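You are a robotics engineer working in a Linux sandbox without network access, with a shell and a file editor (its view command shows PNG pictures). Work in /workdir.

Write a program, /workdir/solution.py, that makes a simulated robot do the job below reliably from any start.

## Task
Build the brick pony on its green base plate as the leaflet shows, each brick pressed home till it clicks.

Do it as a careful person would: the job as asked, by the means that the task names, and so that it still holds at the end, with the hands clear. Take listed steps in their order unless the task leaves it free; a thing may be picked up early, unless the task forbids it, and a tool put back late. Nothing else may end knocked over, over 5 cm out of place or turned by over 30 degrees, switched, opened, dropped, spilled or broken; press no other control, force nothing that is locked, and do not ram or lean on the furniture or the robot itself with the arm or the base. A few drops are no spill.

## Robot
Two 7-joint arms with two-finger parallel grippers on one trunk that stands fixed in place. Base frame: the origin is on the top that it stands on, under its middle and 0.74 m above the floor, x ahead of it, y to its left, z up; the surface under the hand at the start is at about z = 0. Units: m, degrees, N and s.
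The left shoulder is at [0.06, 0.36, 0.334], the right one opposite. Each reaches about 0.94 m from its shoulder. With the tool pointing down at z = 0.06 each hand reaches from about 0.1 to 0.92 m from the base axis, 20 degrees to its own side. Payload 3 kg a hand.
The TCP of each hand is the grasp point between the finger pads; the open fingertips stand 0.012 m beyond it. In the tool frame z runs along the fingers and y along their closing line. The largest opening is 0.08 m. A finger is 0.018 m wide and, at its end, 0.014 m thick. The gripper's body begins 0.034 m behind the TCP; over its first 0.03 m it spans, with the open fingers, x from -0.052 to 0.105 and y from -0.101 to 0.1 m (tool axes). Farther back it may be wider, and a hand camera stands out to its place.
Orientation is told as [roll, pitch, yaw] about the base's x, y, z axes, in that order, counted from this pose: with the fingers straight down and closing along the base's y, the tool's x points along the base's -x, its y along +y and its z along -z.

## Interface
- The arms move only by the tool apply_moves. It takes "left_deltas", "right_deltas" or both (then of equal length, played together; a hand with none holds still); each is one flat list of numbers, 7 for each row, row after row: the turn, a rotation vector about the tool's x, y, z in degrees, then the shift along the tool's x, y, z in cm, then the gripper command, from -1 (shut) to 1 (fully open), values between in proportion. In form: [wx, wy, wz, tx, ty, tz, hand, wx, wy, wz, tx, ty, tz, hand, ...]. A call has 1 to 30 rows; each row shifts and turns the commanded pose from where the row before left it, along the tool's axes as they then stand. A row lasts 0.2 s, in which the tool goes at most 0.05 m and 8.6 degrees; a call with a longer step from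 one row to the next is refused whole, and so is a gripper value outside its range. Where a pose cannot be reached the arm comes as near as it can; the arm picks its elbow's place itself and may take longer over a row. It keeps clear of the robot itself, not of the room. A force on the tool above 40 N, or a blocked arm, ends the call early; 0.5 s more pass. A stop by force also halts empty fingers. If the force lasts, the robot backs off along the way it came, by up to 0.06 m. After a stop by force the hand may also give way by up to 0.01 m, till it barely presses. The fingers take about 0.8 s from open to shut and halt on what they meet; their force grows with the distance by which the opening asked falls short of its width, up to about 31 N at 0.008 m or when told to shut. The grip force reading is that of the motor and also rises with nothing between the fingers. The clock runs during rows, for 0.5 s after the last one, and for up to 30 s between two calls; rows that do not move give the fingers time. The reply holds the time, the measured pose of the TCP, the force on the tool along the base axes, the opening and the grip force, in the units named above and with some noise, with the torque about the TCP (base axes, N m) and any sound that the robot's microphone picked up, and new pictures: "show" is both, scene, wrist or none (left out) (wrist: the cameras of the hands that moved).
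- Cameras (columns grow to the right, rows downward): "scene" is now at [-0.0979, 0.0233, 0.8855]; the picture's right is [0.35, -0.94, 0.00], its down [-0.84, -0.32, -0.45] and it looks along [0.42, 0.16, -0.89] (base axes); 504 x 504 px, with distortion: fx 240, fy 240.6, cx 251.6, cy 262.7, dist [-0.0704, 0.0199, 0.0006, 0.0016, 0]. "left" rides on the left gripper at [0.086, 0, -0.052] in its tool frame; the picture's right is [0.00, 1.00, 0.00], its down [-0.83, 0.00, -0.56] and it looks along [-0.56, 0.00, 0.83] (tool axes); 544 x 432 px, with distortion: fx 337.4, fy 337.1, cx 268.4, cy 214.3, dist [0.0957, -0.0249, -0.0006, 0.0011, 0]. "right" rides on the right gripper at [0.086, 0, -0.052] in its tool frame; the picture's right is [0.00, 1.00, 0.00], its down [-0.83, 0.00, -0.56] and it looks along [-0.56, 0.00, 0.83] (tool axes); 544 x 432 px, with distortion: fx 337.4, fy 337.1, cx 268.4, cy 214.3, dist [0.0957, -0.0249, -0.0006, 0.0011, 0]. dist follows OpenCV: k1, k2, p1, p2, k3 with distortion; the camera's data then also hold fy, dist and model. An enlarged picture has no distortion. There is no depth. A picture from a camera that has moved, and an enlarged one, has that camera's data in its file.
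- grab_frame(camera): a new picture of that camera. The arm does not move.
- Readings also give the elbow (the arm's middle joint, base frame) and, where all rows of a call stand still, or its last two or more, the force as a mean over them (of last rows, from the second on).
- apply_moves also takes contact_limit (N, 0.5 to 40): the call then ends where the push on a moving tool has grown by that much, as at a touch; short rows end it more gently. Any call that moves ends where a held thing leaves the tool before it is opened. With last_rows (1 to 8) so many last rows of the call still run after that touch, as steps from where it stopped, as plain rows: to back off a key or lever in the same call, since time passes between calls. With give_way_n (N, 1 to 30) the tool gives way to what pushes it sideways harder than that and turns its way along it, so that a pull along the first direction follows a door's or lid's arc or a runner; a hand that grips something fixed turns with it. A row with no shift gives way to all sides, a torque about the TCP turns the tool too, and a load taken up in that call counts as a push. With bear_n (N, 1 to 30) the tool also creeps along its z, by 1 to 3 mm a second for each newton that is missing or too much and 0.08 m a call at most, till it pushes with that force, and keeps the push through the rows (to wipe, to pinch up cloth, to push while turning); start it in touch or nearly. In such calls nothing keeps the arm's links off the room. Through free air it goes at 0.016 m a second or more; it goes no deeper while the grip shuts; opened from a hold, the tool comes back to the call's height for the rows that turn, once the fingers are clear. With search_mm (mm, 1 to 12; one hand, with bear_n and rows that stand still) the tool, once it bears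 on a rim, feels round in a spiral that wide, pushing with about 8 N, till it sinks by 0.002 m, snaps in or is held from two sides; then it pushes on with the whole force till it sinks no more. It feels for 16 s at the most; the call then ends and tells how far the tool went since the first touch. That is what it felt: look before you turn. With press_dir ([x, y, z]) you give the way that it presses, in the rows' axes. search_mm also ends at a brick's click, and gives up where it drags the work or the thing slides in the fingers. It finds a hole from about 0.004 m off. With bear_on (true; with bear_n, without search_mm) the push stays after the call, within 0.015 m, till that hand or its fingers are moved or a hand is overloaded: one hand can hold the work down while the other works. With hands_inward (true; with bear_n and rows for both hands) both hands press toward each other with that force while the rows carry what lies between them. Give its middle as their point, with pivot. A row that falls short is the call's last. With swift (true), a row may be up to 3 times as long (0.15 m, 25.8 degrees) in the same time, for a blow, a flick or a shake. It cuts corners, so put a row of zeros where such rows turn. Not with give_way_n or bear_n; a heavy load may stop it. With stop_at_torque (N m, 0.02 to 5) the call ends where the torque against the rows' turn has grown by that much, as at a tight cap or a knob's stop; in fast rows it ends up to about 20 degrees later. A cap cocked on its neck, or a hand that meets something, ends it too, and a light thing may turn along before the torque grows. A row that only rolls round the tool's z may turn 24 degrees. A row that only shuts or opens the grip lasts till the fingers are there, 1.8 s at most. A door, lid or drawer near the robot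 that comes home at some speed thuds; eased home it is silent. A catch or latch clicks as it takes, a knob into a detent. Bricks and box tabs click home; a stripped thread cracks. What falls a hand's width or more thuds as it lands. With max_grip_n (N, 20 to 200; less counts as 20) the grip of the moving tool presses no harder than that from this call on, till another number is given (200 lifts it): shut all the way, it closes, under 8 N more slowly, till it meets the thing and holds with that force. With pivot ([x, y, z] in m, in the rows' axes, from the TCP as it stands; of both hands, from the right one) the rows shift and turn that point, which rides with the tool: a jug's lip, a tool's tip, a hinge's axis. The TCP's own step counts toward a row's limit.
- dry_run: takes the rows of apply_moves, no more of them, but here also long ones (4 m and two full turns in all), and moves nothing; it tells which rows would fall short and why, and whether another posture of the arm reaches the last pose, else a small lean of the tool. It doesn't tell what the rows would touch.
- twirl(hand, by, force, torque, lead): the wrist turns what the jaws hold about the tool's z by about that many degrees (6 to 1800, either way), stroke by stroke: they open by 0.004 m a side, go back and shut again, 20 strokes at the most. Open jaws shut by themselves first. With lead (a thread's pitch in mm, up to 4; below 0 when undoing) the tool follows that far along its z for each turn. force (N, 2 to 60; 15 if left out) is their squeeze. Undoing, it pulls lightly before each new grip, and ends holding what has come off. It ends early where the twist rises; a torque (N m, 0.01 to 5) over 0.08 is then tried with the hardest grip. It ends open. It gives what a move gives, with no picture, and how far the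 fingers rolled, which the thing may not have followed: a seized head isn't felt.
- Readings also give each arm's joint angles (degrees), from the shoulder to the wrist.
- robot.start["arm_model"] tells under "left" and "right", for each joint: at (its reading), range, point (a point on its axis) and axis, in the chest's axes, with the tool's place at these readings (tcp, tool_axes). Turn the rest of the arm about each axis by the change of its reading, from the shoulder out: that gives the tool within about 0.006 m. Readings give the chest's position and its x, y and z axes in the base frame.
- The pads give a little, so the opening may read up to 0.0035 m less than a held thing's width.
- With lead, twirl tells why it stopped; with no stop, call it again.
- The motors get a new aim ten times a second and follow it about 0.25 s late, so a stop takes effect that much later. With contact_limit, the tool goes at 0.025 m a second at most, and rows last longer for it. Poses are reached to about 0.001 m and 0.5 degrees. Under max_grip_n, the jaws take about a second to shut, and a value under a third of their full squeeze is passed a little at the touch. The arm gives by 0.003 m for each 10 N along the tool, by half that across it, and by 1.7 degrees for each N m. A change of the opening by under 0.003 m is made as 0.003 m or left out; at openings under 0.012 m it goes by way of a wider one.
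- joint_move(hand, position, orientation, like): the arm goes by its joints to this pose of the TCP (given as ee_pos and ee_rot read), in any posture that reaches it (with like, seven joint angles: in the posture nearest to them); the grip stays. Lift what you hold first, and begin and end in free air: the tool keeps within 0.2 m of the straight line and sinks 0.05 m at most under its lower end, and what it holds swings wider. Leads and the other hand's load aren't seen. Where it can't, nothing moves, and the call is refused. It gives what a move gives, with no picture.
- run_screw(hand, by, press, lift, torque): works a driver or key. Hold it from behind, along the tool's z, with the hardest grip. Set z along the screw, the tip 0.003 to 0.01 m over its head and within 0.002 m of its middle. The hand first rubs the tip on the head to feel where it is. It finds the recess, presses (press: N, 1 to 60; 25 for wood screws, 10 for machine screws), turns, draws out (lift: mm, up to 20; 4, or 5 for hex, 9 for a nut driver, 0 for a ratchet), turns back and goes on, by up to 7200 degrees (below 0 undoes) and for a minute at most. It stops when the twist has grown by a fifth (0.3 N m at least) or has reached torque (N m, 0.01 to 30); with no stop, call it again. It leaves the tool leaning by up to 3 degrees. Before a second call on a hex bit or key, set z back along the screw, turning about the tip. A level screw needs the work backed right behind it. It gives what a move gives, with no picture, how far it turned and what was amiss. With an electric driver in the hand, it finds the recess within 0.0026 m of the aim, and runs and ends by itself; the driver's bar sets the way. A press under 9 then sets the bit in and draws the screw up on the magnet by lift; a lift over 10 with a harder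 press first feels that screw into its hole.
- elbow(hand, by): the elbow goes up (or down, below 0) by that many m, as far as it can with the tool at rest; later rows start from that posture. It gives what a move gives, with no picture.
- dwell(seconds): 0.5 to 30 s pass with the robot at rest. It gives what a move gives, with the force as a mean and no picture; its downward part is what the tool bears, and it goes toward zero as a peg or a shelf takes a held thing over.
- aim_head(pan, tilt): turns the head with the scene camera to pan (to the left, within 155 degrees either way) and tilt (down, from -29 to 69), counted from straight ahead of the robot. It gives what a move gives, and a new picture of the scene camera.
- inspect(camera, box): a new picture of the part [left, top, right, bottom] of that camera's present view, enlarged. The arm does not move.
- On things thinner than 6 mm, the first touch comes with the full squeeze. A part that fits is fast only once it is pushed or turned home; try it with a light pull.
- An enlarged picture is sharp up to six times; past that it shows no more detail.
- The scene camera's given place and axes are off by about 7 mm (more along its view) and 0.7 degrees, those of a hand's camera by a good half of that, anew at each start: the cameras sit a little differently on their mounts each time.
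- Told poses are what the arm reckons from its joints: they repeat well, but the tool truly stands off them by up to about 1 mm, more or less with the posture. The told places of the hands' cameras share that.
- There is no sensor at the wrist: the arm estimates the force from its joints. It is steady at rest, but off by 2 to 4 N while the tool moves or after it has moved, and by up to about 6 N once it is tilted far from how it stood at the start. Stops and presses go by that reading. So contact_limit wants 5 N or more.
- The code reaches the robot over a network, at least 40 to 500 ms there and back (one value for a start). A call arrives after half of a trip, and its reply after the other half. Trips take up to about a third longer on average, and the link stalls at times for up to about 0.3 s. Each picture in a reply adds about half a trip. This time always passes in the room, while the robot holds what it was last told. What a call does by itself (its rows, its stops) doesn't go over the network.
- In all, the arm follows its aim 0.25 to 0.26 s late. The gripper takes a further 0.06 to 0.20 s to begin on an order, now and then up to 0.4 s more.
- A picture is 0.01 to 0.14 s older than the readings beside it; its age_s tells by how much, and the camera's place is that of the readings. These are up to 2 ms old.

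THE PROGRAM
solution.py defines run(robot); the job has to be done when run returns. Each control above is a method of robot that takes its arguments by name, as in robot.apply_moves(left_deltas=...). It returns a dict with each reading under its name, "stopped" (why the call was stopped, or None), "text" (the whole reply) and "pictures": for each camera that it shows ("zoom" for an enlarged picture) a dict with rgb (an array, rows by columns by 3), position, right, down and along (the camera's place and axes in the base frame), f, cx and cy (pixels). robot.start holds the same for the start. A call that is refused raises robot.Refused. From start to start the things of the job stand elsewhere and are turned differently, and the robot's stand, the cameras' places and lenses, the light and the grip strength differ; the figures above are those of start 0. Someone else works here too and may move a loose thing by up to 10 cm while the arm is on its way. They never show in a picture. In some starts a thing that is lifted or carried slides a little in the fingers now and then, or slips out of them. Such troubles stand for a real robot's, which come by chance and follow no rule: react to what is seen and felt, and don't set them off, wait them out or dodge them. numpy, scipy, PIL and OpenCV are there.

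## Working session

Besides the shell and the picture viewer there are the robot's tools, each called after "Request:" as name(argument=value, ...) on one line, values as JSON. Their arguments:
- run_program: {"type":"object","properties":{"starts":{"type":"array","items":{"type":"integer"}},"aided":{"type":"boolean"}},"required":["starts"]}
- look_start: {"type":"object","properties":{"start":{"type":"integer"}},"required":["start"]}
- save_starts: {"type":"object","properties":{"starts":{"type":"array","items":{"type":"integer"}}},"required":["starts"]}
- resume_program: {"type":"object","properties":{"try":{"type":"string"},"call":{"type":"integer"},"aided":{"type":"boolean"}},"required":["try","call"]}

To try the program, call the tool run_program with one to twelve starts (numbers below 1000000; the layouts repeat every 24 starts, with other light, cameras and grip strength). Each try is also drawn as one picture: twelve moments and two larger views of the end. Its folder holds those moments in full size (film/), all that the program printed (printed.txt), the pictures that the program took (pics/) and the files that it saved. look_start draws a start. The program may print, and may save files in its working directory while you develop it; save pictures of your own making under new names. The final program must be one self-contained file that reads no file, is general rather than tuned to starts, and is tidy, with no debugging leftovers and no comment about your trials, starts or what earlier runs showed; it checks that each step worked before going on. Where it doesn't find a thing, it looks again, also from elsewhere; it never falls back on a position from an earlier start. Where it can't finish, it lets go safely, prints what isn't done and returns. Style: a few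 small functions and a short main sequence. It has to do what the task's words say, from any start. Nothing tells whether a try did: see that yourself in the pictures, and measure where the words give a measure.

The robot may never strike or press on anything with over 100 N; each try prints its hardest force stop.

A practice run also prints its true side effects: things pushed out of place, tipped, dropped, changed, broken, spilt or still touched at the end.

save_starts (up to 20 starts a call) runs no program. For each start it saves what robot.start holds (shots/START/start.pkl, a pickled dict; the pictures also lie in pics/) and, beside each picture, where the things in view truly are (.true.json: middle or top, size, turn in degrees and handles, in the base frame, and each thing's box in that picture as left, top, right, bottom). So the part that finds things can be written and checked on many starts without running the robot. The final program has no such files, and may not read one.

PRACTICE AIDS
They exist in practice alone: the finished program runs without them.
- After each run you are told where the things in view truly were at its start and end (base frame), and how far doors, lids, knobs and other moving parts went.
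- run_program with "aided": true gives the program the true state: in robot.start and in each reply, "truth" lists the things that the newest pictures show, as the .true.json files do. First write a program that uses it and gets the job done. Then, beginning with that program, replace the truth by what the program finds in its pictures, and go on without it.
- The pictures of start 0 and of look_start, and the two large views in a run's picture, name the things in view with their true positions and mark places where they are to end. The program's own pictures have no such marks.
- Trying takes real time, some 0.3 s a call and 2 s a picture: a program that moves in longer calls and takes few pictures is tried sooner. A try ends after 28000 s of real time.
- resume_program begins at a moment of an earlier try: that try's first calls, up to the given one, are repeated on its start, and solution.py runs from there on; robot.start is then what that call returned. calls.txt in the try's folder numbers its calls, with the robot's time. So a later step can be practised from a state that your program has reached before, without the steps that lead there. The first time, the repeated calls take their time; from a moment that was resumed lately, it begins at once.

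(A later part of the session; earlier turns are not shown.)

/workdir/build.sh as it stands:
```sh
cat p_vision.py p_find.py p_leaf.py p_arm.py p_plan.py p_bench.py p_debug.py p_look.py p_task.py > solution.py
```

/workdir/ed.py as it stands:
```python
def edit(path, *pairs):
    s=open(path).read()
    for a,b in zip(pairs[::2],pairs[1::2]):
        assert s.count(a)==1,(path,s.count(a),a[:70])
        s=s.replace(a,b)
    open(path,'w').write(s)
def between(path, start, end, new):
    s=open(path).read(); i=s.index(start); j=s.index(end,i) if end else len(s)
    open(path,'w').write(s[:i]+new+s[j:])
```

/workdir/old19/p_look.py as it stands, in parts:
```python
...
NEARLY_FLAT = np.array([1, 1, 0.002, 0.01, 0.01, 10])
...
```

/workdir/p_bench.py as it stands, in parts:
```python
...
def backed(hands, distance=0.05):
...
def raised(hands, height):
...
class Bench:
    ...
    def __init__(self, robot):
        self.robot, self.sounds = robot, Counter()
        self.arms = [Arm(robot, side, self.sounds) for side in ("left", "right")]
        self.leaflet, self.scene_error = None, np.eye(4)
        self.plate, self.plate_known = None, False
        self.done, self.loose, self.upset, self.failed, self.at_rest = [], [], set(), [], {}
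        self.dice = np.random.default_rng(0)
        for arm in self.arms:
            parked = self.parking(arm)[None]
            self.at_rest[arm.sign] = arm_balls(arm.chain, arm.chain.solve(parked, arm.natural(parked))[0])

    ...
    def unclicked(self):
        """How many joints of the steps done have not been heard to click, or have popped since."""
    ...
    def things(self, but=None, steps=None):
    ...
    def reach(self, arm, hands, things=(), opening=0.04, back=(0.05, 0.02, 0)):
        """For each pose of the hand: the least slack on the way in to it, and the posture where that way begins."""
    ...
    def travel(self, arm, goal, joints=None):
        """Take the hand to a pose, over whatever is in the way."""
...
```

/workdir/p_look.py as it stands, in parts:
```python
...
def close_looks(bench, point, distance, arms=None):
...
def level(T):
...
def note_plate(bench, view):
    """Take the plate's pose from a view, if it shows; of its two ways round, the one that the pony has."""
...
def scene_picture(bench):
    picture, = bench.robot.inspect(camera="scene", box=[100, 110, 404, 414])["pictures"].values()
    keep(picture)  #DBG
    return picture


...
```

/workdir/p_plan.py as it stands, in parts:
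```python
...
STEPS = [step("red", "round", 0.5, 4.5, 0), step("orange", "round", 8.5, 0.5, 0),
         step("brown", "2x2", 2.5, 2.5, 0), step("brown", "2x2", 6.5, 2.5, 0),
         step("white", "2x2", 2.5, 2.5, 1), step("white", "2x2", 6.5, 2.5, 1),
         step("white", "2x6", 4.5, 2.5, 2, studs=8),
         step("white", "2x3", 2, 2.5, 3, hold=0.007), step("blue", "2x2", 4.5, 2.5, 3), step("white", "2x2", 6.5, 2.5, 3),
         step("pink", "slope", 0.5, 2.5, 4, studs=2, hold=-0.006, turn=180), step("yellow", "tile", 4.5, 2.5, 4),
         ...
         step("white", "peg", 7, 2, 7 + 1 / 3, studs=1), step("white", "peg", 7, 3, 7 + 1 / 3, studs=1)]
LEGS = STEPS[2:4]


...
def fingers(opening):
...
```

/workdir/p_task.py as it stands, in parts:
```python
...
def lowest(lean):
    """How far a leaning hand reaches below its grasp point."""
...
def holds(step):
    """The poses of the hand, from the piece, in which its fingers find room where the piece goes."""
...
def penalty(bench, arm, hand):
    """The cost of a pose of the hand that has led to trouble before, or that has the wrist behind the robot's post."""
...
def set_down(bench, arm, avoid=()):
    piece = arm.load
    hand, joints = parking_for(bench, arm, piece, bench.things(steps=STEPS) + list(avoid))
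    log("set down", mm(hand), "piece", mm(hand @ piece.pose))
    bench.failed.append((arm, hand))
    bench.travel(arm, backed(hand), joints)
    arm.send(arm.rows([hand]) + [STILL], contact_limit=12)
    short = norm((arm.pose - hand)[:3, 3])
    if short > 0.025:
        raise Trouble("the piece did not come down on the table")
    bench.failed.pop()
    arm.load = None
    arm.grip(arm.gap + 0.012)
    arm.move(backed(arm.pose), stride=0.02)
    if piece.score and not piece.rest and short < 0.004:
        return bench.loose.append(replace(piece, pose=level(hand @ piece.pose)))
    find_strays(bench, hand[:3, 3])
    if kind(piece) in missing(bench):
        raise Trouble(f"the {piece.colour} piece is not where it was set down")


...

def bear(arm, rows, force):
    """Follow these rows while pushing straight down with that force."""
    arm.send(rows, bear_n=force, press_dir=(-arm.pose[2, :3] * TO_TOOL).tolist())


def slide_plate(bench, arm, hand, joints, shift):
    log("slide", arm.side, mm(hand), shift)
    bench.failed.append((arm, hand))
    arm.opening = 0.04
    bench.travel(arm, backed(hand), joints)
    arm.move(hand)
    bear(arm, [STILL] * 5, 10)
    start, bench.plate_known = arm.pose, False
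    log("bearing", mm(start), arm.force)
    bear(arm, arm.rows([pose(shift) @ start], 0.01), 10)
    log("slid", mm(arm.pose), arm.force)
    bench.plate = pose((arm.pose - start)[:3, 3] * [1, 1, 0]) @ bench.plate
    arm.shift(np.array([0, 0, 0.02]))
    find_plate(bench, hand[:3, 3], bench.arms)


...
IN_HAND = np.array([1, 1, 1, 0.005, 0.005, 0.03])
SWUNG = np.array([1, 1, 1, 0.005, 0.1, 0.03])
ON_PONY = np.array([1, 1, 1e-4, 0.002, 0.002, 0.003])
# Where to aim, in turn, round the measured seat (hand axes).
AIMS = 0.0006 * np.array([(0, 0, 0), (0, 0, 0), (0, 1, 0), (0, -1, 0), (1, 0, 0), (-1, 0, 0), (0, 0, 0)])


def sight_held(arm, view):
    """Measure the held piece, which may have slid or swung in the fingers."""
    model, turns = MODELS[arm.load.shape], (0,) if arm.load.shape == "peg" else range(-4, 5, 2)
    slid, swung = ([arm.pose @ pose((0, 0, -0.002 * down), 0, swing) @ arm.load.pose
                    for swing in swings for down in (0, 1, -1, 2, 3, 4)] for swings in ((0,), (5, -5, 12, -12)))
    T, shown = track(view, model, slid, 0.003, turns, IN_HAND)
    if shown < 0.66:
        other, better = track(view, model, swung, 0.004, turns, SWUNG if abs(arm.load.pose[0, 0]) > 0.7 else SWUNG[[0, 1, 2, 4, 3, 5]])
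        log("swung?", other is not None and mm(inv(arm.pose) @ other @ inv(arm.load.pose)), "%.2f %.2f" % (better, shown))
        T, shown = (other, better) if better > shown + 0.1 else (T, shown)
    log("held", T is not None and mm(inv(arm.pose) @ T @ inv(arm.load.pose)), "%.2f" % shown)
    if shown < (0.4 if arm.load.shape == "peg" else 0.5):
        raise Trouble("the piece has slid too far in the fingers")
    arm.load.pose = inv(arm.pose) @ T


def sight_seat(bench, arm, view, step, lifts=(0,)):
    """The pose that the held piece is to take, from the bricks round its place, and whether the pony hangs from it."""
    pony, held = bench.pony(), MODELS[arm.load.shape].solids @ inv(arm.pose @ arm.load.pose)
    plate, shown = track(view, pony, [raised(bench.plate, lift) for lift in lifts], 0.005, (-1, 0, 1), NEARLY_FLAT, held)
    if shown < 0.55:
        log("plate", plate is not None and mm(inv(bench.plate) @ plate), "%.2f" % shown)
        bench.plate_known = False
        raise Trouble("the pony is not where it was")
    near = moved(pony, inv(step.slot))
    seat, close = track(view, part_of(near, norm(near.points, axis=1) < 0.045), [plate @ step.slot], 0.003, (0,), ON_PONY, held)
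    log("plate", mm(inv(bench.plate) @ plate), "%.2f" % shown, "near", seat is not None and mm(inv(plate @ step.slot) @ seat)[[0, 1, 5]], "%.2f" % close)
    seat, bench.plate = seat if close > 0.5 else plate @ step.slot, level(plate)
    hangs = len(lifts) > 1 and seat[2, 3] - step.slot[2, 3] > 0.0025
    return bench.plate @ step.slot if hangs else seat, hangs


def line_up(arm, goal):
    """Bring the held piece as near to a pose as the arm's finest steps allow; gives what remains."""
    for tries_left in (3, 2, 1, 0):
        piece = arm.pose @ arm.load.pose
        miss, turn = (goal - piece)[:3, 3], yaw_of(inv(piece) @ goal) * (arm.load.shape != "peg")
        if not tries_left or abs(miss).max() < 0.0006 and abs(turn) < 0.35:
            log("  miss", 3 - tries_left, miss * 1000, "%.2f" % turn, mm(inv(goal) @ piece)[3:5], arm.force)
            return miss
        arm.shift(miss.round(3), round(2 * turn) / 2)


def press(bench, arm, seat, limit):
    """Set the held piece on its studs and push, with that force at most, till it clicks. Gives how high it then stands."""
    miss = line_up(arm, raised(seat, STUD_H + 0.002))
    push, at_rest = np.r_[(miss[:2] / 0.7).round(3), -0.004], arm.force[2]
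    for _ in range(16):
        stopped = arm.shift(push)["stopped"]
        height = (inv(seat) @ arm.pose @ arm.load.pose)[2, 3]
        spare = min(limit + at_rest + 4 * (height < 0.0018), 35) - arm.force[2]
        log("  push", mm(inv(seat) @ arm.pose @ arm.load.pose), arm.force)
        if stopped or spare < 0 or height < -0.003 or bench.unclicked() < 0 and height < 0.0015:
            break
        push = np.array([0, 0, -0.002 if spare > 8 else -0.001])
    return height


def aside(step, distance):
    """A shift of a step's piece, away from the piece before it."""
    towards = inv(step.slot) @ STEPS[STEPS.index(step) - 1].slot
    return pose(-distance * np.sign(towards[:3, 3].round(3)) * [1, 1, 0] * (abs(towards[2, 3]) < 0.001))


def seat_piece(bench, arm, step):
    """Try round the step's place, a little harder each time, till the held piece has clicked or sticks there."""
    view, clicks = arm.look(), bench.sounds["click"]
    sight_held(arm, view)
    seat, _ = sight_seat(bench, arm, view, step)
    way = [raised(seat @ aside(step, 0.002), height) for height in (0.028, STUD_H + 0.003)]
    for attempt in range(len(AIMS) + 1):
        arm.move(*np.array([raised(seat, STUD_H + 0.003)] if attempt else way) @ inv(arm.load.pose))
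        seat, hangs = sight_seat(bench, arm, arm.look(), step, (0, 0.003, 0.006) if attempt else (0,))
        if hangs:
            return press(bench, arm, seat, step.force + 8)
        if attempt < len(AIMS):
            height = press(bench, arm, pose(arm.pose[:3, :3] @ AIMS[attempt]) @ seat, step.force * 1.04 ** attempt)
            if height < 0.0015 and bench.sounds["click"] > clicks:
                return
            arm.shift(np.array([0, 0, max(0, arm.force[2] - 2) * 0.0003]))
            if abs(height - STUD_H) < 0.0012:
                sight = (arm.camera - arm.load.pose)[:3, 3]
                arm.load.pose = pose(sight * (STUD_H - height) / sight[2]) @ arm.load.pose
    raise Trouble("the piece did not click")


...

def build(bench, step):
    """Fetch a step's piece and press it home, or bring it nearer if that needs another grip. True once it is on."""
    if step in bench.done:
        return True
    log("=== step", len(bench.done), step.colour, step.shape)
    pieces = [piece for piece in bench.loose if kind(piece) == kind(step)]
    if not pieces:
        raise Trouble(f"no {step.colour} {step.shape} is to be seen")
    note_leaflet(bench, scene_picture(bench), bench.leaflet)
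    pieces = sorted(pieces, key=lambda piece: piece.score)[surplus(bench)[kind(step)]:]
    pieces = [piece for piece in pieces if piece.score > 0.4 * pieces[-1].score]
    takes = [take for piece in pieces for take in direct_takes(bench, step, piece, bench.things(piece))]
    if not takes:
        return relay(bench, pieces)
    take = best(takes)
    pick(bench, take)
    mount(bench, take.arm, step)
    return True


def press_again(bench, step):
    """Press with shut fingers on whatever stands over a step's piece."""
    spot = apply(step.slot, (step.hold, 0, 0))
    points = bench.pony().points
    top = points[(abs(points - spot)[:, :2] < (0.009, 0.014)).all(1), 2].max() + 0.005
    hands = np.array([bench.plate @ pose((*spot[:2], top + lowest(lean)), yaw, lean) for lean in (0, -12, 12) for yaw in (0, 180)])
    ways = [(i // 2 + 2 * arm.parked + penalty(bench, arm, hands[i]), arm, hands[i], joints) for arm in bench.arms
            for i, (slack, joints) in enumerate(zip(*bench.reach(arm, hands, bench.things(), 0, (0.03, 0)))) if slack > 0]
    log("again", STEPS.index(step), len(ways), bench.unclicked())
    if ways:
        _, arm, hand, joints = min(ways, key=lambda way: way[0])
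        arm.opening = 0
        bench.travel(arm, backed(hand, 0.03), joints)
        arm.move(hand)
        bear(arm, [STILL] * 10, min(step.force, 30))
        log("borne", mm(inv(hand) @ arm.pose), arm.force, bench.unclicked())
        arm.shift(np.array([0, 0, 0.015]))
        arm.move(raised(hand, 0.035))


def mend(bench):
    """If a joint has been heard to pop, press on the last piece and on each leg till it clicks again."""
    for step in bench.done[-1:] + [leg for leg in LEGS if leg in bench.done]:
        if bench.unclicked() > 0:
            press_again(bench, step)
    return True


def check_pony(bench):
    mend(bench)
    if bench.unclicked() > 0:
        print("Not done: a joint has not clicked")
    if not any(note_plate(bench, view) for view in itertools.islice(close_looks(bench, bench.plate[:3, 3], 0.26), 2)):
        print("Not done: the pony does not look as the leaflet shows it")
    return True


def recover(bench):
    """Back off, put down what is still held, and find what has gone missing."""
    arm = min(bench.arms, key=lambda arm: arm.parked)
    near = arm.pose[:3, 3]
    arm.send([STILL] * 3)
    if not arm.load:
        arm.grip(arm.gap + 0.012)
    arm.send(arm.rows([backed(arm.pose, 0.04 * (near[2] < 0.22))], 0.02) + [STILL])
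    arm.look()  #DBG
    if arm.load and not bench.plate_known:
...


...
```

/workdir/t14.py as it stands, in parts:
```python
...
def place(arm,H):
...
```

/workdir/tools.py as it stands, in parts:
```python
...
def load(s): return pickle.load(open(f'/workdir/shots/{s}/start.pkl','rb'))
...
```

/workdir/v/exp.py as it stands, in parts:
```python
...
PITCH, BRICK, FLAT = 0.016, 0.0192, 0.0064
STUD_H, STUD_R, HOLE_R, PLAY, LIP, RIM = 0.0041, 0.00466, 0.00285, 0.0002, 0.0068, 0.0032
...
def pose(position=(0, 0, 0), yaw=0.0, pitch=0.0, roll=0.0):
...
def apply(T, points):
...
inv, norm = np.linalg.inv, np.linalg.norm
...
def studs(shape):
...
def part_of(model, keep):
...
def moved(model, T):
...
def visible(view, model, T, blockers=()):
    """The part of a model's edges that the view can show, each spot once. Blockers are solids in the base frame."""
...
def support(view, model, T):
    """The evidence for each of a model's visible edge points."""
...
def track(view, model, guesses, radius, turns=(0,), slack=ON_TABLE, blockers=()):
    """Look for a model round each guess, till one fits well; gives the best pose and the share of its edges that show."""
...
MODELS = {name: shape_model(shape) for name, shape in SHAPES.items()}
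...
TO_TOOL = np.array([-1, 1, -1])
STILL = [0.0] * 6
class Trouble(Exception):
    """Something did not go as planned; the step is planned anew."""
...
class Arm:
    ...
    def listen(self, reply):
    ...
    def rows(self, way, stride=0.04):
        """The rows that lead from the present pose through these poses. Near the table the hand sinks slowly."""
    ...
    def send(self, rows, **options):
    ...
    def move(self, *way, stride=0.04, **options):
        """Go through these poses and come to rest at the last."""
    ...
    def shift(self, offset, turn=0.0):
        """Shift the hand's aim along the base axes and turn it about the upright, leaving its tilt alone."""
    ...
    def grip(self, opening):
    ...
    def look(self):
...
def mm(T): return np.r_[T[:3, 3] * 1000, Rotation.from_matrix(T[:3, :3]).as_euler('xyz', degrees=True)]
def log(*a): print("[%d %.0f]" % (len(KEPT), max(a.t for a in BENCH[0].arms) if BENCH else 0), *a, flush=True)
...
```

```bash
cd /workdir && awk '/=== step 15/,/=== step 18/' runs/026_start45/printed.txt | cut -c1-170 | head -120
```

```text
[121 1144] === step 15 pink slope
[122 1144] pick pink slope 0 left [206.31 366.34  19.38   0.    56.    -2.51] hold [ 3.5   0.   19.38  0.   56.    0.  ]
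[122 1156] elbow 0.028 [-35.7 -44.8 -32.3] [-57.8 -38.6 -14.7] [-75.18 -37.29  -0.01] [ 0.08  0.29 -0.1 ] 1.4
[123 1166] piece [ 0.56 -1.13  0.   -0.   -0.    0.35] 0.93
[123 1166] colours {'white': 0.0, 'pink': 0.98}
[123 1171] grip 0.0311 [ 0.39  0.01  0.44  0.    0.1  -0.13] [-1.83  0.33  2.94]
[123 1172] set down [206.51 100.95  19.3   -0.    56.     8.35] piece [202.47 100.36   0.     0.     0.     8.35]
[123 1179] elbow 0.010 [-2.2 29.5 34.1] [ 7.3 27.  25.7] [15.83 25.53 18.2 ] [-0.03 -0.01  0.14] 1.2
[123 1184] === step 15 pink slope
[124 1184] pick pink slope 0 right [ 196.53   99.49   18.      0.      0.   -171.65] hold [ -6.   0.  18.   0.   0. 180.]
[124 1194] elbow 0.009 [-51.7 -39.9 -20. ] [-58.5 -38.6 -14.4] [-75.11 -37.33   0.01] [-0.03  0.1   0.  ] 1.1
[125 1207] piece [-1.45 -0.3   0.   -0.   -0.    0.08] 0.85
[125 1207] colours {'white': 0.0, 'pink': 0.96}
[125 1212] grip 0.0311 [-0.61  0.37 -0.3  -0.    0.1   0.07] [ 1.59 -0.9   0.33]
[126 1225] held [-0.19 -0.18  0.33  0.04  0.06  0.33] 0.83
[126 1225] plate [ 0.44  0.78  0.45  0.02 -0.01  0.22] 0.77 near [-0.68 -0.02  0.04] 0.73
[127 1228] plate [-0.1  -0.21  0.48  0.03 -0.   -0.01] 0.80 near [-0.2  -0.01  0.04] 0.80
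[127 1230]   miss 1 [ 0.32 -0.54  0.32] 0.13 [ 0.09 -0.07] [ 0.2 -2.1  1.6]
[127 1231]   push [ 0.04 -0.25  4.17  0.1   0.03 -0.03] [-1.2 -2.5  7.4]
[127 1232]   push [ 0.04 -0.25  4.17  0.1   0.03 -0.03] [-2.  -2.3 10.6]
[127 1233]   push [-0.09 -0.23  4.16  0.1   0.13 -0.03] [-3.3 -4.6 15. ]
[128 1235] plate [ 0.32  0.12  0.6  -0.    0.02  0.01] 0.81 near [-0.2   0.03 -0.01] 0.79
[128 1237]   miss 1 [ 0.59 -0.02  0.37] 0.09 [ 0.08 -0.04] [ 0.  -2.1 -0.1]
[128 1238]   push [-0.93 -0.04  2.33  0.08 -0.04 -0.09] [-0.7 -0.8  2.9]
[128 1239]   push [-0.95 -0.65  1.43  0.08 -0.04 -0.09] [-0.9 -2.3  5.2]
[128 1240] told ['heard: click']
[128 1240]   push [-1.01 -0.39 -0.27  0.18 -0.04  0.01] [-1.8 -3.2  7.4]
[128 1241] seen 0 [-1.4  0.1  4.1]
[128 1243] === step 16 white slope
[129 1243] pick white slope 0 right [ 443.35 -172.68   18.     -0.     -0.    -52.52] hold [-6.  0. 18.  0.  0.  0.]
[130 1251] piece [ 0.73  0.11  0.    0.   -0.    0.  ] 0.93
[130 1251] colours {'white': 0.24, 'pink': 0.0}
[130 1256] grip 0.0311 [ 0.34 -0.23 -0.3  -0.1  -0.2  -0.28] [ 0.2  -1.17  1.15]
[131 1262] held [ 0.46 -0.16  0.05 -0.11  0.21 -0.43] 0.85
[131 1262] plate [ 0.33  0.26  0.72  0.05  0.22 -0.01] 0.82 near [-0.01  0.02 -0.02] 0.88
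[132 1265] plate [-0.09 -0.2   0.48  0.03  0.24  0.  ] 0.81 near [-0.01  0.   -0.02] 0.91
[132 1267]   miss 1 [ 0.49  0.21 -0.12] 0.23 [ 0.25 -0.11] [ 1.1 -1.5 -0.5]
[132 1268]   push [ 0.71 -0.39  3.81  0.15 -0.01 -0.23] [-1.4 -2.5  6.5]
[132 1269]   push [ 1.03 -0.37  3.81  0.05 -0.01 -0.13] [-1.  -3.3  9.1]
[132 1270] told ['heard: pop']
[132 1270]   push [ 1.91 -0.03  4.02  0.05 -0.01 -0.13] [ 0.  -3.8 12. ]
[133 1272] plate [-2.58 -0.61  1.15  0.09  0.99  0.24] 0.79 near [-0.04  0.02 -0.  ] 0.88
[133 1274]   miss 1 [-0.58  0.1  -0.57] -0.01 [-0.31 -0.69] [ 0.  -1.2  0.2]
[133 1275]   push [-0.29 -0.05  3.17 -0.31 -0.69  0.02] [ 0.2 -0.1  2.3]
[133 1276]   push [-0.26 -0.05  1.97 -0.31 -0.69  0.02] [ 0.2 -1.   3.9]
[133 1277]   push [-0.43  0.08  1.06 -0.31 -0.69 -0.08] [ 0.1 -1.   4.4]
[133 1278] told ['heard: click']
[133 1278]   push [-0.1   0.24 -0.04 -0.21 -0.59 -0.08] [ 0.7 -1.9  6.7]
[133 1280]   push [ 0.2   0.36 -0.05 -0.31 -0.49  0.02] [-0.4 -4.4 13.7]
[133 1280]   push [ 0.42  0.42 -0.14 -0.31 -0.49  0.02] [-0.7 -2.3 15.8]
[133 1282] seen 1 [ 1.1 -1.   4. ]
[133 1284] again 16 12 1
[133 1292] borne [ 1.22  0.12 -5.    0.1  -0.3   0.25] [-0.2  -2.33  9.5 ] 1
[133 1294] again 2 6 1
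[133 1310] borne [-0.05 -1.18 -4.3   0.1  -0.2   0.05] [-1.39 -3.29 15.01] 1
[133 1312] again 3 12 1
[133 1327] borne [ 0.75  0.84 -3.7  -0.1   0.3   0.05] [-3.86 -3.63 16.21] 1
[133 1329] === step 17 pink plate
[134 1329] pick pink plate 0 right [ 332.62 -442.16   14.52    0.     15.    -56.  ] hold [  0.     0.    14.52   0.    15.   -90.  ]
[135 1336] piece [-0.13 -1.26  0.   -0.   -0.    0.57] 0.93
[135 1336] colours {'pink': 0.98}
[135 1341] grip 0.0308 [-0.04  0.05  0.38  0.24 -0.1   0.22] [ 0.54 -2.32  1.52]
[135 1342] set down [420.04  20.05  14.9    0.    15.    46.53] piece [420.    20.     0.     0.     0.   136.53]
[135 1353] elbow 0.011 [17.5 34.1 29.2] [25.3 32.1 21.2] [46.52 30.08 -0.  ] [-0.06  0.21 -0.02] 1.1
[135 1358] === step 17 pink plate
[136 1358] pick pink plate 0 right [ 420.     20.     12.6     0.      0.   -133.47] hold [  0.    0.   12.6   0.    0.  180. ]
[136 1373] elbow 0.023 [ 2.3 33.  40.5] [24.  26.1 20.2] [46.52 24.32 -0.  ] [ 0.29  0.28 -0.2 ] 1.3
[137 1373] piece [-0.48  0.34  0.    0.    0.    0.  ] 0.88
[137 1373] colours {'pink': 0.96}
[137 1378] grip 0.0308 [-0.7   0.14  0.4   0.2  -0.3   0.16] [-0.13 -0.21  1.75]
[138 1383] held [ 0.14 -0.15  0.26 -0.06  0.11  0.13] 0.81
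[138 1383] plate [ 0.7   0.44  0.35 -0.19  0.01  0.26] 0.63 near [2.35 0.04 0.05] 0.67
[139 1387] plate [ 0.01  0.   -0.01 -0.18 -0.2  -0.05] 0.68 near [3.47 0.06 0.02] 0.87
[139 1387]   miss 0 [ 0.58  0.39 -0.59] -0.06 [-0.16  0.27] [-0.1 -0.7  0.5]
[139 1389]   push [ 0.81  0.84  5.1  -0.16  0.37  0.06] [-1.3 -2.2  5.5]
[139 1390]   push [ 1.06  1.19  5.1  -0.16  0.47  0.16] [-3.1 -4.5 10.8]
[139 1391]   push [ 1.16  1.17  4.9  -0.16  0.47  0.16] [-4.  -3.1 12.9]
[139 1392]   push [ 1.25  1.16  4.6  -0.16  0.47  0.16] [-4.5 -4.  15.4]
[139 1393]   push [ 1.06  1.12  3.9  -0.06  0.37  0.16] [-4.3 -5.  15.4]
[139 1394]   push [ 0.9   1.24  3.7  -0.16  0.27  0.06] [-2.8 -5.9 18.5]
[140 1396] plate [ 0.97 -0.19  1.78 -0.32 -0.04 -0.49] 0.73 near [ 0.1  -0.03  0.04] 0.88
[140 1402]   miss 2 [-0.26  0.18  0.1 ] -0.02 [-0.04 -0.33] [-0.2 -0.8  0.9]
[140 1403]   push [ 0.15 -0.12  2.6  -0.04 -0.33  0.02] [-0.4 -0.4  2.3]
[140 1404]   push [ 0.58  0.01  1.3  -0.04 -0.33  0.02] [-0.2 -0.9  5.5]
[140 1405]   push [ 0.86  0.26  1.3  -0.04 -0.43  0.02] [-1.6 -2.7 10.2]
[140 1406]   push [ 0.99  0.47  0.21  0.06 -0.43  0.12] [-2.5 -2.4 12.8]
[140 1407]   push [ 0.54  0.65 -1.09 -0.04 -0.53  0.12] [-1.3 -3.9 15.4]
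[140 1408]   push [ 0.79  0.41 -1.2   0.06 -0.53  0.12] [-2.8 -2.7 16.4]
[140 1409]   push [ 1.01  0.4  -1.2   0.16 -0.63  0.12] [-2.2 -4.3 21.5]
[140 1410]   push [ 1.01  0.4  -1.2   0.16 -0.63  0.12] [-2.2 -4.  21.4]
[140 1411]   push [ 1.05  0.5  -1.3   0.16 -0.73  0.12] [-2.7 -4.9 24.1]
[141 1413] plate [-4.81 -0.66  5.8  -0.52  0.1   0.22] 0.54
[141 1413] TROUBLE the pony is not where it was
[146 1441] plate seen [ 311.39 -151.78   -0.13    0.22    0.08  -53.75] 0.0854898568443809 0.08116562533377757
[147 1452] plate seen [ 179.18 -321.46    0.99    0.24    0.49  -80.97] 0.12451888651655445 0.11802606514597144
[148 1464] plate seen [ 236.7  -496.37   -0.29    0.2     0.07   58.47] 0.08038008033249498 0.08312256922734686
[150 1485] plate seen [ 249.17 -127.45    2.12   -0.06    0.15  -36.68] 0.06384699504673466 0.06357999360571027
[152 1500] plate seen [ 228.78 -425.82    0.75   -0.43    0.46   76.61] 0.08570159357340928 0.09064001149648963
[154 1519] plate seen [ 205.48 -214.2     0.63   -0.91   -0.24  -39.65] 0.09827004949339957 0.12074858932715495
[154 1528] told ['heard: pop']
[156 1533] plate seen [ 230.11 -401.4    -2.28   -0.08   -0.19   82.63] 0.07841025362740169 0.09052366359160328
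[157 1542] plate seen [ 238.99 -551.49   -0.19   -0.02   -0.09   41.9 ] 0.09702781662047695 0.11598132512258032
[160 1569] plate seen [370.85 -87.59   4.18  -0.82  -0.2  -45.77] 0.12945136377475533 0.11773506881244826
[160 1569] plate seen [ 583.12 -145.99    0.92   -0.19    0.14   44.45] 0.06607721031714092 0.07147830928030474
[161 1582] plate seen [ 232.99 -302.78    1.6     0.59   -0.56  -70.86] 0.07671670193123664 0.06748217417369014
[162 1591] plate seen [ 329.43 -476.82   -1.25    0.12   -0.24   65.72] 0.08465439535394914 0.10259395580280252
[163 1612] elbow 0.008 [ 12.3 -18.4  45. ] [ 17.7 -17.   39.9] [ 58.99 -12.57  -0.01] [-0.07  0.    0.07] 1.0
[165 1616] plate seen [ 261.24 -240.55    4.18    0.73   -0.22  -60.72] 0.10520824792181999 0.08407904370470125
[167 1630] plate seen [ 152.87 -425.53    1.72   -0.44    0.22   50.9 ] 0.1156247535700614 0.11523178781791642
[167 1640] told ['heard: pop']
[168 1640] plate seen [  89.86 -392.62    2.63   -0.74   -0.51    2.7 ] 0.11084271010636743 0.11539328116539271
[168 1640] TROUBLE the base plate is nowhere to be seen
[173 1678] plate seen [ 244.74 -457.02   -2.27    0.05   -0.43   57.75] 0.06878586369275214 0.06606512828677732
[174 1690] plate seen [ 183.29 -331.38   -0.79   -0.18   -0.21   97.87] 0.0979116244141563 0.11203699067416652
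[176 1705] plate seen [ 328.39 -145.24    2.13   -1.04   -0.35  -52.8 ] 0.08520800008239247 0.09502900484034252
[177 1717] plate seen [ 120.45 -421.69    1.63   -0.87   -0.03   28.11] 0.1200248215905831 0.12416526463532164
[178 1727] plate seen [ 221.94 -388.33    2.01   -0.58    0.16   77.62] 0.09436936562286034 0.09205238810864613
[179 1736] plate seen [ 130.29 -314.01    0.1     0.16   -0.47  -63.6 ] 0.10959036010089851 0.10482915798599401
[180 1747] plate seen [ 221.56 -108.81    2.47   -0.46    0.27  -35.71] 0.07673222209685683 0.08206618043429166
[182 1768] plate seen [ 230.04 -547.63   -1.19   -0.03    0.28   42.92] 0.08086181773962922 0.07246744542274777
```

```bash
cd /workdir && cat t52.py; cat p_find.py p_leaf.py
```

```text
from dbg import *
from t47 import attempts
import sys
np.set_printoptions(precision=2,suppress=True,linewidth=200)
A=[x for x in attempts('runs/02[36]_start*')][int(sys.argv[1])::2]; n=0
for x in A:
    d=load_k(x['run'],x['k']); v=d['view']; m=S.MODELS[d['load'][0]]; T0=d['pose']@d['load'][1]
    bl=d['pony'].solids@S.inv(d['plate'])
    bl=[S.solid(S.STEPS[i].shape,d['plate']@S.STEPS[i].slot) for i in d['done'][-3:]]
    old=S.support(v,S.visible(v,m,T0,bl),T0).mean()
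    T,s=S.track(v,m,[d['pose']@S.pose((0,0,-0.002*i))@d['load'][1] for i in (0,1,-1,2)],0.003,(0,),S.IN_HAND,bl)
    diff=(S.inv(d['pose'])@T-d['load'][1])[:3,3]*1000 if T is not None else np.zeros(3); n+=1
    if s-old>0.07 or abs(diff).max()>0.7: print(x['run'][2:],x['step'],'k',x['k'],'n',x['n'],'hs %.2f old %.2f new %.2f'%(x['hs'],old,s),diff,'end %.1f'%x['push'][-1][2],flush=True)
print(n)


# ---------------------------------------------------------------- finding the pieces

SHAPES = {"2x2": Shape("box", 2, 2, BRICK), "2x3": Shape("box", 3, 2, BRICK), "2x6": Shape("box", 6, 2, BRICK),
          "1x2": Shape("box", 1, 2, BRICK), "slope": Shape("slope", 2, 2, BRICK), "plate": Shape("box", 2, 2, FLAT),
          "tile": Shape("tile", 2, 2, FLAT), "round": Shape("round", 2, 2, BRICK), "peg": Shape("round", 1, 1, BRICK),
          "base": Shape("box", 10, 6, FLAT)}
MODELS = {name: shape_model(shape) for name, shape in SHAPES.items()}
KINDS = {"white": ("2x2", "2x3", "2x6", "1x2", "slope", "peg"), "pink": ("slope", "plate"), "blue": ("2x2",),
         "brown": ("2x2",), "red": ("round",), "orange": ("round",), "yellow": ("tile",)}
# Logarithms of red over green, blue over green and brightness, each against the wood around.
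TINTS = [("wood", 0, 0, 0), ("wood", -0.02, 0.03, -0.55), ("wood", 0.1, -0.12, 0.2), ("white", -0.15, 0.2, 0.2),
         ("white", -0.15, 0.2, -0.25), ("pink", 0.27, 0.4, 0), ("blue", -0.54, 0.8, -0.7), ("brown", 0.12, 0.06, -0.85),
         ("red", 0.82, 0.19, -0.8), ("orange", 0.49, -0.45, -0.5), ("yellow", 0.14, -0.9, -0.35),
         ("yellow", 0.08, -0.48, -0.1),
         ("green", -0.8, -0.1, -0.7), ("green", -0.45, 0.0, -0.3)]


@dataclass(eq=False)
class Found:
    colour: str
    shape: str
    pose: np.ndarray
    score: float
    rest: int = 0


def symmetry(shape):
    """The least turn, in degrees, that leaves a shape as it was."""
    return 360 if shape.form == "slope" else 90 if shape.nx == shape.ny else 180


def rests(name):
    """The ways in which a piece can lie, the upright one first. Each has its turn and lift, its edges and the yaws to try."""
    shape, points = SHAPES[name], MODELS[name].points
    turns = [pose(pitch=pitch) for pitch in (0, 180, -90)] + [pose(roll=90)] * (symmetry(shape) > 90)
    turns += {"slope": [pose(roll=-90), pose(pitch=139.2)], "round": [turns[2] @ pose(yaw=spin) for spin in (22, 45, 68)]}.get(name, [])
    for i, T in enumerate(turns):
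        low, high = apply(T, points).min(0), apply(T, points).max(0)
        T = pose(-np.r_[(low + high)[:2] / 2, low[2]]) @ T if i else T
        period = 360 if i > 1 else 1 if name == "peg" else symmetry(shape)
        yield Rest(T, moved(joined([MODELS[name]] + [underside(shape), *flanks(shape)] * (i > 0)), T), np.arange(0, period, 18 / max(shape.nx, shape.ny)))


Rest = namedtuple("Rest", "pose model yaws")
RESTS = {name: list(rests(name)) for name in SHAPES}


def tint(log):
    red, green, blue = np.moveaxis(log, -1, 0)
    return np.stack([red - green, blue - green, log.mean(-1)], -1)


def colour_map(view):
    """The name of the colour at each pixel."""
    small = cv2.resize(view.rgb, None, fx=0.25, fy=0.25, interpolation=cv2.INTER_AREA)
    red, blue, light = np.moveaxis(tint(np.log(small + 12.0)), -1, 0)
    wood = (red - blue > 0.03) & (abs(red - 0.08) < 0.22) & (blue > -0.6)
    if wood.any():
        wood &= light > np.median(light[wood]) - 0.5
        small[~wood] = np.median(small[wood], 0)
    around = cv2.resize(cv2.medianBlur(small, 35), view.rgb.shape[1::-1])
    seen = tint(np.log(cv2.blur(view.smooth, (3, 3)) / (around + np.float32(12))))
    far = [(((seen - np.float32(known[1:])) * np.float32([1, 1, 0.3])) ** 2).sum(-1) for known in TINTS]
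    return np.array([known[0] for known in TINTS])[np.argmin(far, 0)]


def outline(view, name, T):
    mask = np.zeros(view.rgb.shape[:2], np.uint8)
    hull = cv2.convexHull(view.project(apply(T, MODELS[name].points)).round().astype(np.int32))
    return cv2.fillConvexPoly(mask, hull, 1) > 0


def identify(view, colour, blob, upset):
    """The piece of that colour that best explains a blob of pixels, or None. Kinds that were upset may lie any way up."""
    pixels, best, stressed = np.argwhere(blob)[:, ::-1], None, copy.copy(view)
    stressed.field = view.field * np.where(cv2.dilate(blob.astype(np.uint8), np.ones((7, 7))), 1, 0.5).astype(np.float32)[..., None]
    for name in KINDS[colour]:
        for i, (rest, model, yaws) in enumerate(RESTS[name][:None if (colour, name) in upset else 1]):
            T = pose(view.back(pixels[::7], 0.5 * model.points[:, 2].max()).mean(0) * [1, 1, 0])
            if not 0.25 < len(pixels) / max(1, outline(view, name, T @ rest).sum()) < 2.8:
                continue
            T, votes = settle(view, model, settle(view, model, search(stressed, model, T, 0.009, yaws, step=0.0015))[0])
            shown = outline(view, name, T @ rest)
            whole = view.inside(view.project(apply(T, model.points))).mean()
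            if whole < 0.85 or len(votes) < 25 or votes.mean() < 0.5 or blob[shown].mean() < 0.4:
                continue
            score = (votes - 0.4).sum() * (blob & shown).sum() / (blob | shown).sum()
            if best is None or score > best.score:
                best = Found(colour, name, T @ rest, score, i)
    return best


def covered(view, solids):
    """The pixels in which these solids hide the table."""
    height, width = view.rgb.shape[:2]
    pixels = np.stack(np.meshgrid(np.arange(2, width, 4), np.arange(2, height, 4)), -1)
    hidden = ~in_sight(view.back(pixels, 0), view.camera[:3, 3], solids).reshape(pixels.shape[:2])
    return cv2.resize(hidden.astype(np.uint8), (width, height), interpolation=cv2.INTER_NEAREST) > 0


def blind_parts(view):
    """The pixels at the rim of a picture and those that the fingers cover."""
    return ndimage.binary_dilation(np.pad(covered(view, view.blockers)[1:-1, 1:-1], 1, constant_values=True), np.ones((5, 5)))


def blobs(colours, colour, gap=3):
    """The patches of a colour that have bare wood round them."""
    mask = cv2.morphologyEx((colours == colour).astype(np.uint8), cv2.MORPH_OPEN if gap > 3 else cv2.MORPH_CLOSE, np.ones((3, 3)))
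    mask = cv2.morphologyEx(mask, cv2.MORPH_CLOSE, np.ones((gap, gap)))
    count, labels, stats, _ = cv2.connectedComponentsWithStats(cv2.morphologyEx(mask, cv2.MORPH_OPEN, np.ones((4, 4))))
    for blob in (labels == i for i in range(1, count) if stats[i, cv2.CC_STAT_AREA] > 50):
        around = (cv2.dilate(blob.astype(np.uint8), np.ones((25, 25))) > 0) & ~blob
        if np.mean(colours[around] == "wood") > 0.15:
            yield blob


def detect(view, upset, backdrop):
    """The pieces that lie on the table in this view, outside the backdrop's pixels."""
    colours, blind = np.where(backdrop, "", colour_map(view)), blind_parts(view)
    found = [identify(view, colour, blob, upset) for colour in KINDS for blob in blobs(colours, colour) if not blind[blob].any()]
    return [piece for piece in found if piece]


def plate_guesses(view):
    """For each green patch of about the plate's size, the plate's pose both ways round."""
    for blob in blobs(colour_map(view), "green", 45):
        spread = 1000 * view.back(np.argwhere(blob)[::5, ::-1], FLAT)[:, :2]
        (x, y), (length, breadth), turn = cv2.minAreaRect(spread.astype(np.float32))
        if 135 < max(length, breadth) < 190 and 75 < min(length, breadth) < 125:
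            yield [pose((x / 1000, y / 1000, 0), turn + 90 * (breadth > length) + flip) for flip in (0, 180)]


def leaflet_model():
    """The folded card: its foot lies along y, and its page leans back towards x."""
    half, back, high, deep = 0.2125, 0.157, 0.26, 0.195
    corners = [(0, -half, 0), (0, half, 0), (back, half, high), (back, -half, high)]
    solid = prism(np.array([deep / 2, 0, 0]), deep / 2, half, high)
    solid[8] = np.array([-high, 0, back, 0]) / np.hypot(high, back)
    return model_of(polygon(corners, 0.008), [solid])


def pads_model(gap):
    """The edges of the finger pads that the hand's camera sees."""
    tip, top, near, far = -0.00934, 0.0059, -0.009, 0.0085
    lines = np.array([((near, 0.001, tip), (near, 0.0142, tip)), ((near, 0.0093, tip), (near, 0.0093, top)),
                      ((near, 0.0142, tip), (near, 0.0142, top)), ((near, 0, top), (near, 0.0081, top)),
                      ((near, 0.0081, top), (far, 0.0081, top)), ((far, 0.0081, top), (far, 0, top))]) + [0, gap / 2, 0]
    return model_of([segment(a, b, 0.001) for a, b in (*lines, *lines * [1, -1, 1])])


LEAFLET = leaflet_model()


def find_leaflet(view, known=None):
    """The leaflet's pose: the known one, unless it shows plainly somewhere else."""
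    def shown(T):
        return support(view, visible(view, LEAFLET, T), T).sum() / len(LEAFLET.points)

    if known is not None and shown(known) > 0.5:
        return known
    seeds = [pose((x, y, 0)) for x in (0.39, 0.47, 0.55, 0.63) for y in np.arange(-0.48, 0.5, 0.08)]
    rough = [search(view, LEAFLET, T, 0.058, range(-24, 25, 3), step=0.007) for T in seeds]
    T = max((search(view, LEAFLET, T, 0.008, (-1.5, -0.75, 0, 0.75, 1.5), step=0.002) for T in rough), key=shown)
    return T if known is None or shown(T) > 0.62 else known
```

```bash
cd /workdir && mkdir -p old26 && cp p_*.py old26/ && cat > e30.py <<'EOF'
from ed import *
edit('p_plan.py', 'LEGS = STEPS[2:4]\n', '''# Where a push on the pony goes down through a leg, clear of the ears.
LEGS = [step("brown", "2x2", column, 2.5, 0, studs=6) for column in (2.5, 5.7)]
''')
edit('p_look.py', 'picture, = bench.robot.inspect(camera="scene", box=[100, 110, 404, 414])["pictures"].values()',
     'picture, = bench.arms[0].listen(bench.robot.inspect(camera="scene", box=[100, 110, 404, 414]))["pictures"].values()')
edit('p_bench.py', 'self.robot, self.sounds = robot, Counter()', 'self.robot, self.sounds, self.silent = robot, Counter(), 0')
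edit('p_task.py',
 '    arm.send(arm.rows([hand]) + [STILL], contact_limit=12)\n',
 '    arm.send(arm.rows([backed(hand, distance) for distance in np.linspace(0.012, 0, 7)]) + [STILL], contact_limit=12)\n',
 '''def bear(arm, rows, force):
    """Follow these rows while pushing straight down with that force."""
    arm.send(rows, bear_n=force, press_dir=(-arm.pose[2, :3] * TO_TOOL).tolist())
''', '''def touch_down(arm, hand):
    """Go to that pose, then down, a millimetre at a time, till the fingers touch something."""
    arm.move(hand)
    at_rest = arm.force[2]
    for _ in range(12):
        if arm.force[2] < at_rest + 3.5:
            arm.shift(np.array([0, 0, -0.001]))


def bear(arm, rows, force, **options):
    """Follow these rows while pushing straight down with that force."""
    arm.send(rows, bear_n=force, press_dir=(-arm.pose[2, :3] * TO_TOOL).tolist(), **options)
''',
 '''    arm.move(hand)
    bear(arm, [STILL] * 5, 10)
''', '''    touch_down(arm, hand)
    bear(arm, [STILL] * 5, 10)
''')
between('p_task.py', '# Where to aim, in turn', 'def line_up', '''# Where to aim, in turn, round the measured seat (hand axes).
AIMS = 0.0006 * np.array([(0, 0, 0), (0, 0, 0), (0, 1, 0), (0, -1, 0), (1, 0, 0), (-1, 0, 0), (0, 0, 0), (0, 0, 0)])
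# A piece that stops higher than this over its seat rides on top of the studs.
RIDING = 0.00355


def sight_held(bench, arm, view):
    """Measure the held piece, which may have slid or swung in the fingers."""
    model, turns, pony = MODELS[arm.load.shape], (0,) if arm.load.shape == "peg" else range(-4, 5, 2), bench.things()[-3:]
    slid, swung = ([arm.pose @ pose((0, 0, -0.002 * down), 0, swing) @ arm.load.pose
                    for swing in swings for down in (0, 1, -1, 2, 3, 4)] for swings in ((0,), (5, -5, 12, -12)))
    T, shown = track(view, model, slid, 0.003, turns, IN_HAND, pony)
    if shown < 0.66:
        slack = SWUNG if abs(arm.load.pose[0, 0]) > 0.7 else SWUNG[[0, 1, 2, 4, 3, 5]]
        other, better = track(view, model, swung, 0.004, turns, slack, pony)
        log("swung?", other is not None and mm(inv(arm.pose) @ other @ inv(arm.load.pose)), "%.2f %.2f" % (better, shown))
        T, shown = (other, better) if better > shown + 0.1 else (T, shown)
    log("held", T is not None and mm(inv(arm.pose) @ T @ inv(arm.load.pose)), "%.2f" % shown)
    if shown < (0.4 if arm.load.shape == "peg" else 0.5):
        raise Trouble("the piece has slid too far in the fingers")
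    arm.load.pose = inv(arm.pose) @ T


def has_slid(bench, arm, view):
    T = arm.pose @ arm.load.pose
    return (support(view, visible(view, MODELS[arm.load.shape], T, bench.things()[-3:]), T) - 0.35).sum() < 0


def sight_seat(bench, arm, view, step, lifts=(0,)):
    """The pose that the held piece is to take, from the bricks round its place."""
    pony, held = bench.pony(), MODELS[arm.load.shape].solids @ inv(arm.pose @ arm.load.pose)
    plate, shown = track(view, pony, [raised(bench.plate, lift) for lift in lifts], 0.005, (-1, 0, 1), NEARLY_FLAT, held)
    bench.plate_known = shown > 0.55
    if not bench.plate_known:
        log("plate", plate is not None and mm(inv(bench.plate) @ plate), "%.2f" % shown)
        raise Trouble("the pony is not where it was")
    near = moved(pony, inv(step.slot))
    seat, close = track(view, part_of(near, norm(near.points, axis=1) < 0.045), [plate @ step.slot], 0.003, (0,), ON_PONY, held)
    log("plate", mm(inv(bench.plate) @ plate), "%.2f" % shown, "near", seat is not None and mm(inv(plate @ step.slot) @ seat)[[0, 1, 5]], "%.2f" % close)
    bench.plate = level(plate)
    return seat if close > 0.5 else plate @ step.slot


''')
between('p_task.py', 'def press(bench', 'def aside', '''def press(bench, arm, seat, limit, riding_limit):
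    """Set the held piece on its studs and push, within these forces and easing off sideways, till it clicks.
    Gives how high over its seat it then stands."""
    miss = line_up(arm, raised(seat, STUD_H + 0.002))
    push, at_rest = np.r_[miss[:2] / 0.7, -0.004], arm.force
    for _ in range(16):
        stopped = arm.shift(push.round(3))["stopped"]
        height, force = (inv(seat) @ arm.pose @ arm.load.pose)[2, 3], arm.force - at_rest
        allowed = min(limit, riding_limit) if height > RIDING else limit + 4 * (height < 0.0018)
        spare = min(allowed - force[2], 34 - arm.force[2])
        log("  push", mm(inv(seat) @ arm.pose @ arm.load.pose), force)
        if stopped or spare < 0 or height < -0.003 or bench.unclicked() < 0 and height < 0.0015:
            break
        sideways = norm(force[:2])
        push = np.r_[0.001 * force[:2] / sideways if sideways > 2.7 else (0, 0), -0.002 if spare > 8 else -0.001]
    return height


def ease(arm):
    """Take the push off, as far as the arm has given under it."""
    arm.shift(np.array([0, 0, max(0, arm.force[2] - 3) * 0.0003]))


''')
between('p_task.py', 'def seat_piece', 'def build(', '''def lift_off(bench, arm, step, seat, height):
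    """Raise a piece that has stopped at that height without a click. Gives a new view and the seat as it shows there,
    or no seat if the piece sticks to the pony."""
    ease(arm)
    if abs(height - STUD_H) < (0.0018 if step.shape == "peg" else 0.0012):
        sight = (arm.camera - arm.load.pose)[:3, 3]
        arm.load.pose = pose(sight * (STUD_H - height) / sight[2]) @ arm.load.pose
    arm.move(raised(seat, STUD_H + 0.003) @ inv(arm.load.pose))
    view = arm.look()
    try:
        seen = sight_seat(bench, arm, view, step, (0, 0.003, 0.006))
    except Trouble:
        if height > RIDING:
            raise
        return view, None
    rise = seen[2, 3] - seat[2, 3]
    return view, raised(seen, -rise) if rise < 0.002 else None


def seat_piece(bench, arm, step):
    """Try round the step's place, a little harder each time, till the held piece has clicked or sticks there."""
    view, clicks = arm.look(), bench.sounds["click"]
    seat = sight_seat(bench, arm, view, step)
    for attempt, aim in enumerate(AIMS):
        if has_slid(bench, arm, view):
            sight_held(bench, arm, view)
        height = press(bench, arm, pose(arm.pose[:3, :3] @ aim) @ seat, step.force * 1.04 ** attempt, 5 + attempt)
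        if height < 0.0015 and bench.sounds["click"] > clicks:
            return
        view, seen = lift_off(bench, arm, step, seat, height)
        if seen is None:
            return press(bench, arm, seat, step.force + 8, step.force + 8)
        seat = seen
    raise Trouble("the piece did not click")


def mount(bench, arm, step):
    """Bring the held piece over its place, measure both, press it home and let go."""
    bench.failed.append((arm, bench.plate @ step.slot @ inv(arm.load.pose)))
    bench.travel(arm, raised(bench.plate @ step.slot @ aside(step), 0.032) @ inv(arm.load.pose))
    view = arm.look()
    sight_held(bench, arm, view)
    seat = sight_seat(bench, arm, view, step)
    arm.move(*(raised(seat @ aside(step), height) @ inv(arm.load.pose) for height in (0.028, STUD_H + 0.003)))
    seat_piece(bench, arm, step)
    bench.failed.pop()
    bench.done.append(step)
    arm.load = None
    ease(arm)
    log("seen", bench.unclicked(), arm.force)
    arm.grip(arm.gap + 0.01)
    arm.move(raised(arm.pose, 0.04), stride=0.02)


''')
edit('p_task.py', '''def aside(step, distance):
    """A shift of a step's piece, away from the piece before it."""''', '''def aside(step):
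    """A small shift of a step's piece, away from the piece before it."""''', 'pose(-distance * np.sign(towards', 'pose(-0.002 * np.sign(towards')
between('p_task.py', 'def press_again', 'def recover', '''def press_again(bench, step):
    """Press with shut fingers on whatever stands over a step's piece, giving way sideways, till something clicks."""
    spots = step.slot @ holds(step)
    points = apply(inv(spots[0]), bench.pony().points)
    top = points[(abs(points[:, :2]) < (0.009, 0.014)).all(1), 2].max() + 0.005
    hands = np.array([bench.plate @ spot @ pose((0, 0, top + lowest(lean)), 0, lean) for lean in (0, -12, 12) for spot in spots])
    ways = [(i // len(spots) + 2 * arm.parked + penalty(bench, arm, hands[i]), arm, hands[i], joints) for arm in bench.arms
            for i, (slack, joints) in enumerate(zip(*bench.reach(arm, hands, bench.things(), 0, (0.03, 0)))) if slack > 0]
    log("again", step.colour, step.shape, mm(step.slot)[:3], len(ways), bench.unclicked())
    if ways:
        _, arm, hand, joints = min(ways, key=lambda way: way[0])
        arm.opening = 0
        bench.travel(arm, backed(hand, 0.03), joints)
        touch_down(arm, hand)
        for share in (0.5, 0.75, 1):
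            if bench.unclicked() > bench.silent:
                bear(arm, [STILL] * 12, share * min(step.force, 26), give_way_n=1)
                log("borne", mm(inv(hand) @ arm.pose), arm.force, bench.unclicked())
        arm.shift(np.array([0, 0, 0.015]))
        arm.move(raised(hand, 0.035))


def mend(bench):
    """If a joint has popped or not clicked, press on the pony till it does: on the nearer leg, the top pieces, the other leg."""
    top = [step for step in bench.done[::-1] if step.slot[2, 3] == bench.height()]
    legs = sorted(LEGS, key=lambda leg: norm((leg.slot - top[0].slot)[:2, 3])) if bench.height() > 2 * BRICK else []
    for step in legs[:1] + top + legs[1:]:
        if bench.unclicked() > bench.silent:
            press_again(bench, step)
    bench.silent = max(0, bench.unclicked())
    return True


def check_pony(bench):
    if bench.unclicked() > 0:
        print("Perhaps not done: a joint was pressed again but was not heard to click")
    if not any(note_plate(bench, view) for view in itertools.islice(close_looks(bench, bench.plate[:3, 3], 0.26), 2)):
        print("Not done: the pony does not look as the leaflet shows it")
    return True


''')
EOF
python e30.py && sh build.sh && python -c "import solution"; grep -n "" runs/026_start45/calls.txt | sed -n '715,760p' | cut -c1-140
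```

```text
715:715 1238.8 s apply_moves
716:716 1239.8 s apply_moves
717:717 1240.8 s apply_moves
718:718 1241.8 s apply_moves
719:719 1243.2 s apply_moves
720:720 1243.4 s inspect
721:721 1243.8 s dry_run
722:722 1250.4 s apply_moves
723:723 1251.2 s apply_moves
724:724 1251.4 s grab_frame
725:725 1251.7 s dry_run
726:726 1254.9 s apply_moves
727:727 1255.9 s apply_moves
728:728 1257.3 s apply_moves
729:729 1257.5 s dry_run
730:730 1262.3 s apply_moves
731:731 1262.5 s grab_frame
732:732 1264.9 s apply_moves
733:733 1265.0 s grab_frame
734:734 1266.8 s apply_moves
735:735 1267.8 s apply_moves
736:736 1268.8 s apply_moves
737:737 1269.9 s apply_moves
738:738 1270.9 s apply_moves
739:739 1271.9 s apply_moves
740:740 1272.0 s grab_frame
741:741 1274.3 s apply_moves
742:742 1275.4 s apply_moves
743:743 1276.4 s apply_moves
744:744 1277.4 s apply_moves
745:745 1278.4 s apply_moves
746:746 1279.5 s apply_moves
747:747 1280.5 s apply_moves
748:748 1281.5 s apply_moves
749:749 1282.5 s apply_moves
750:750 1283.8 s apply_moves
751:751 1284.0 s dry_run
752:752 1287.4 s apply_moves
753:753 1289.0 s apply_moves
754:754 1291.7 s apply_moves
755:755 1292.7 s apply_moves
756:756 1293.7 s apply_moves
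757:757 1294.2 s dry_run
758:758 1300.8 s apply_moves
759:759 1305.6 s apply_moves
760:760 1307.2 s apply_moves
```

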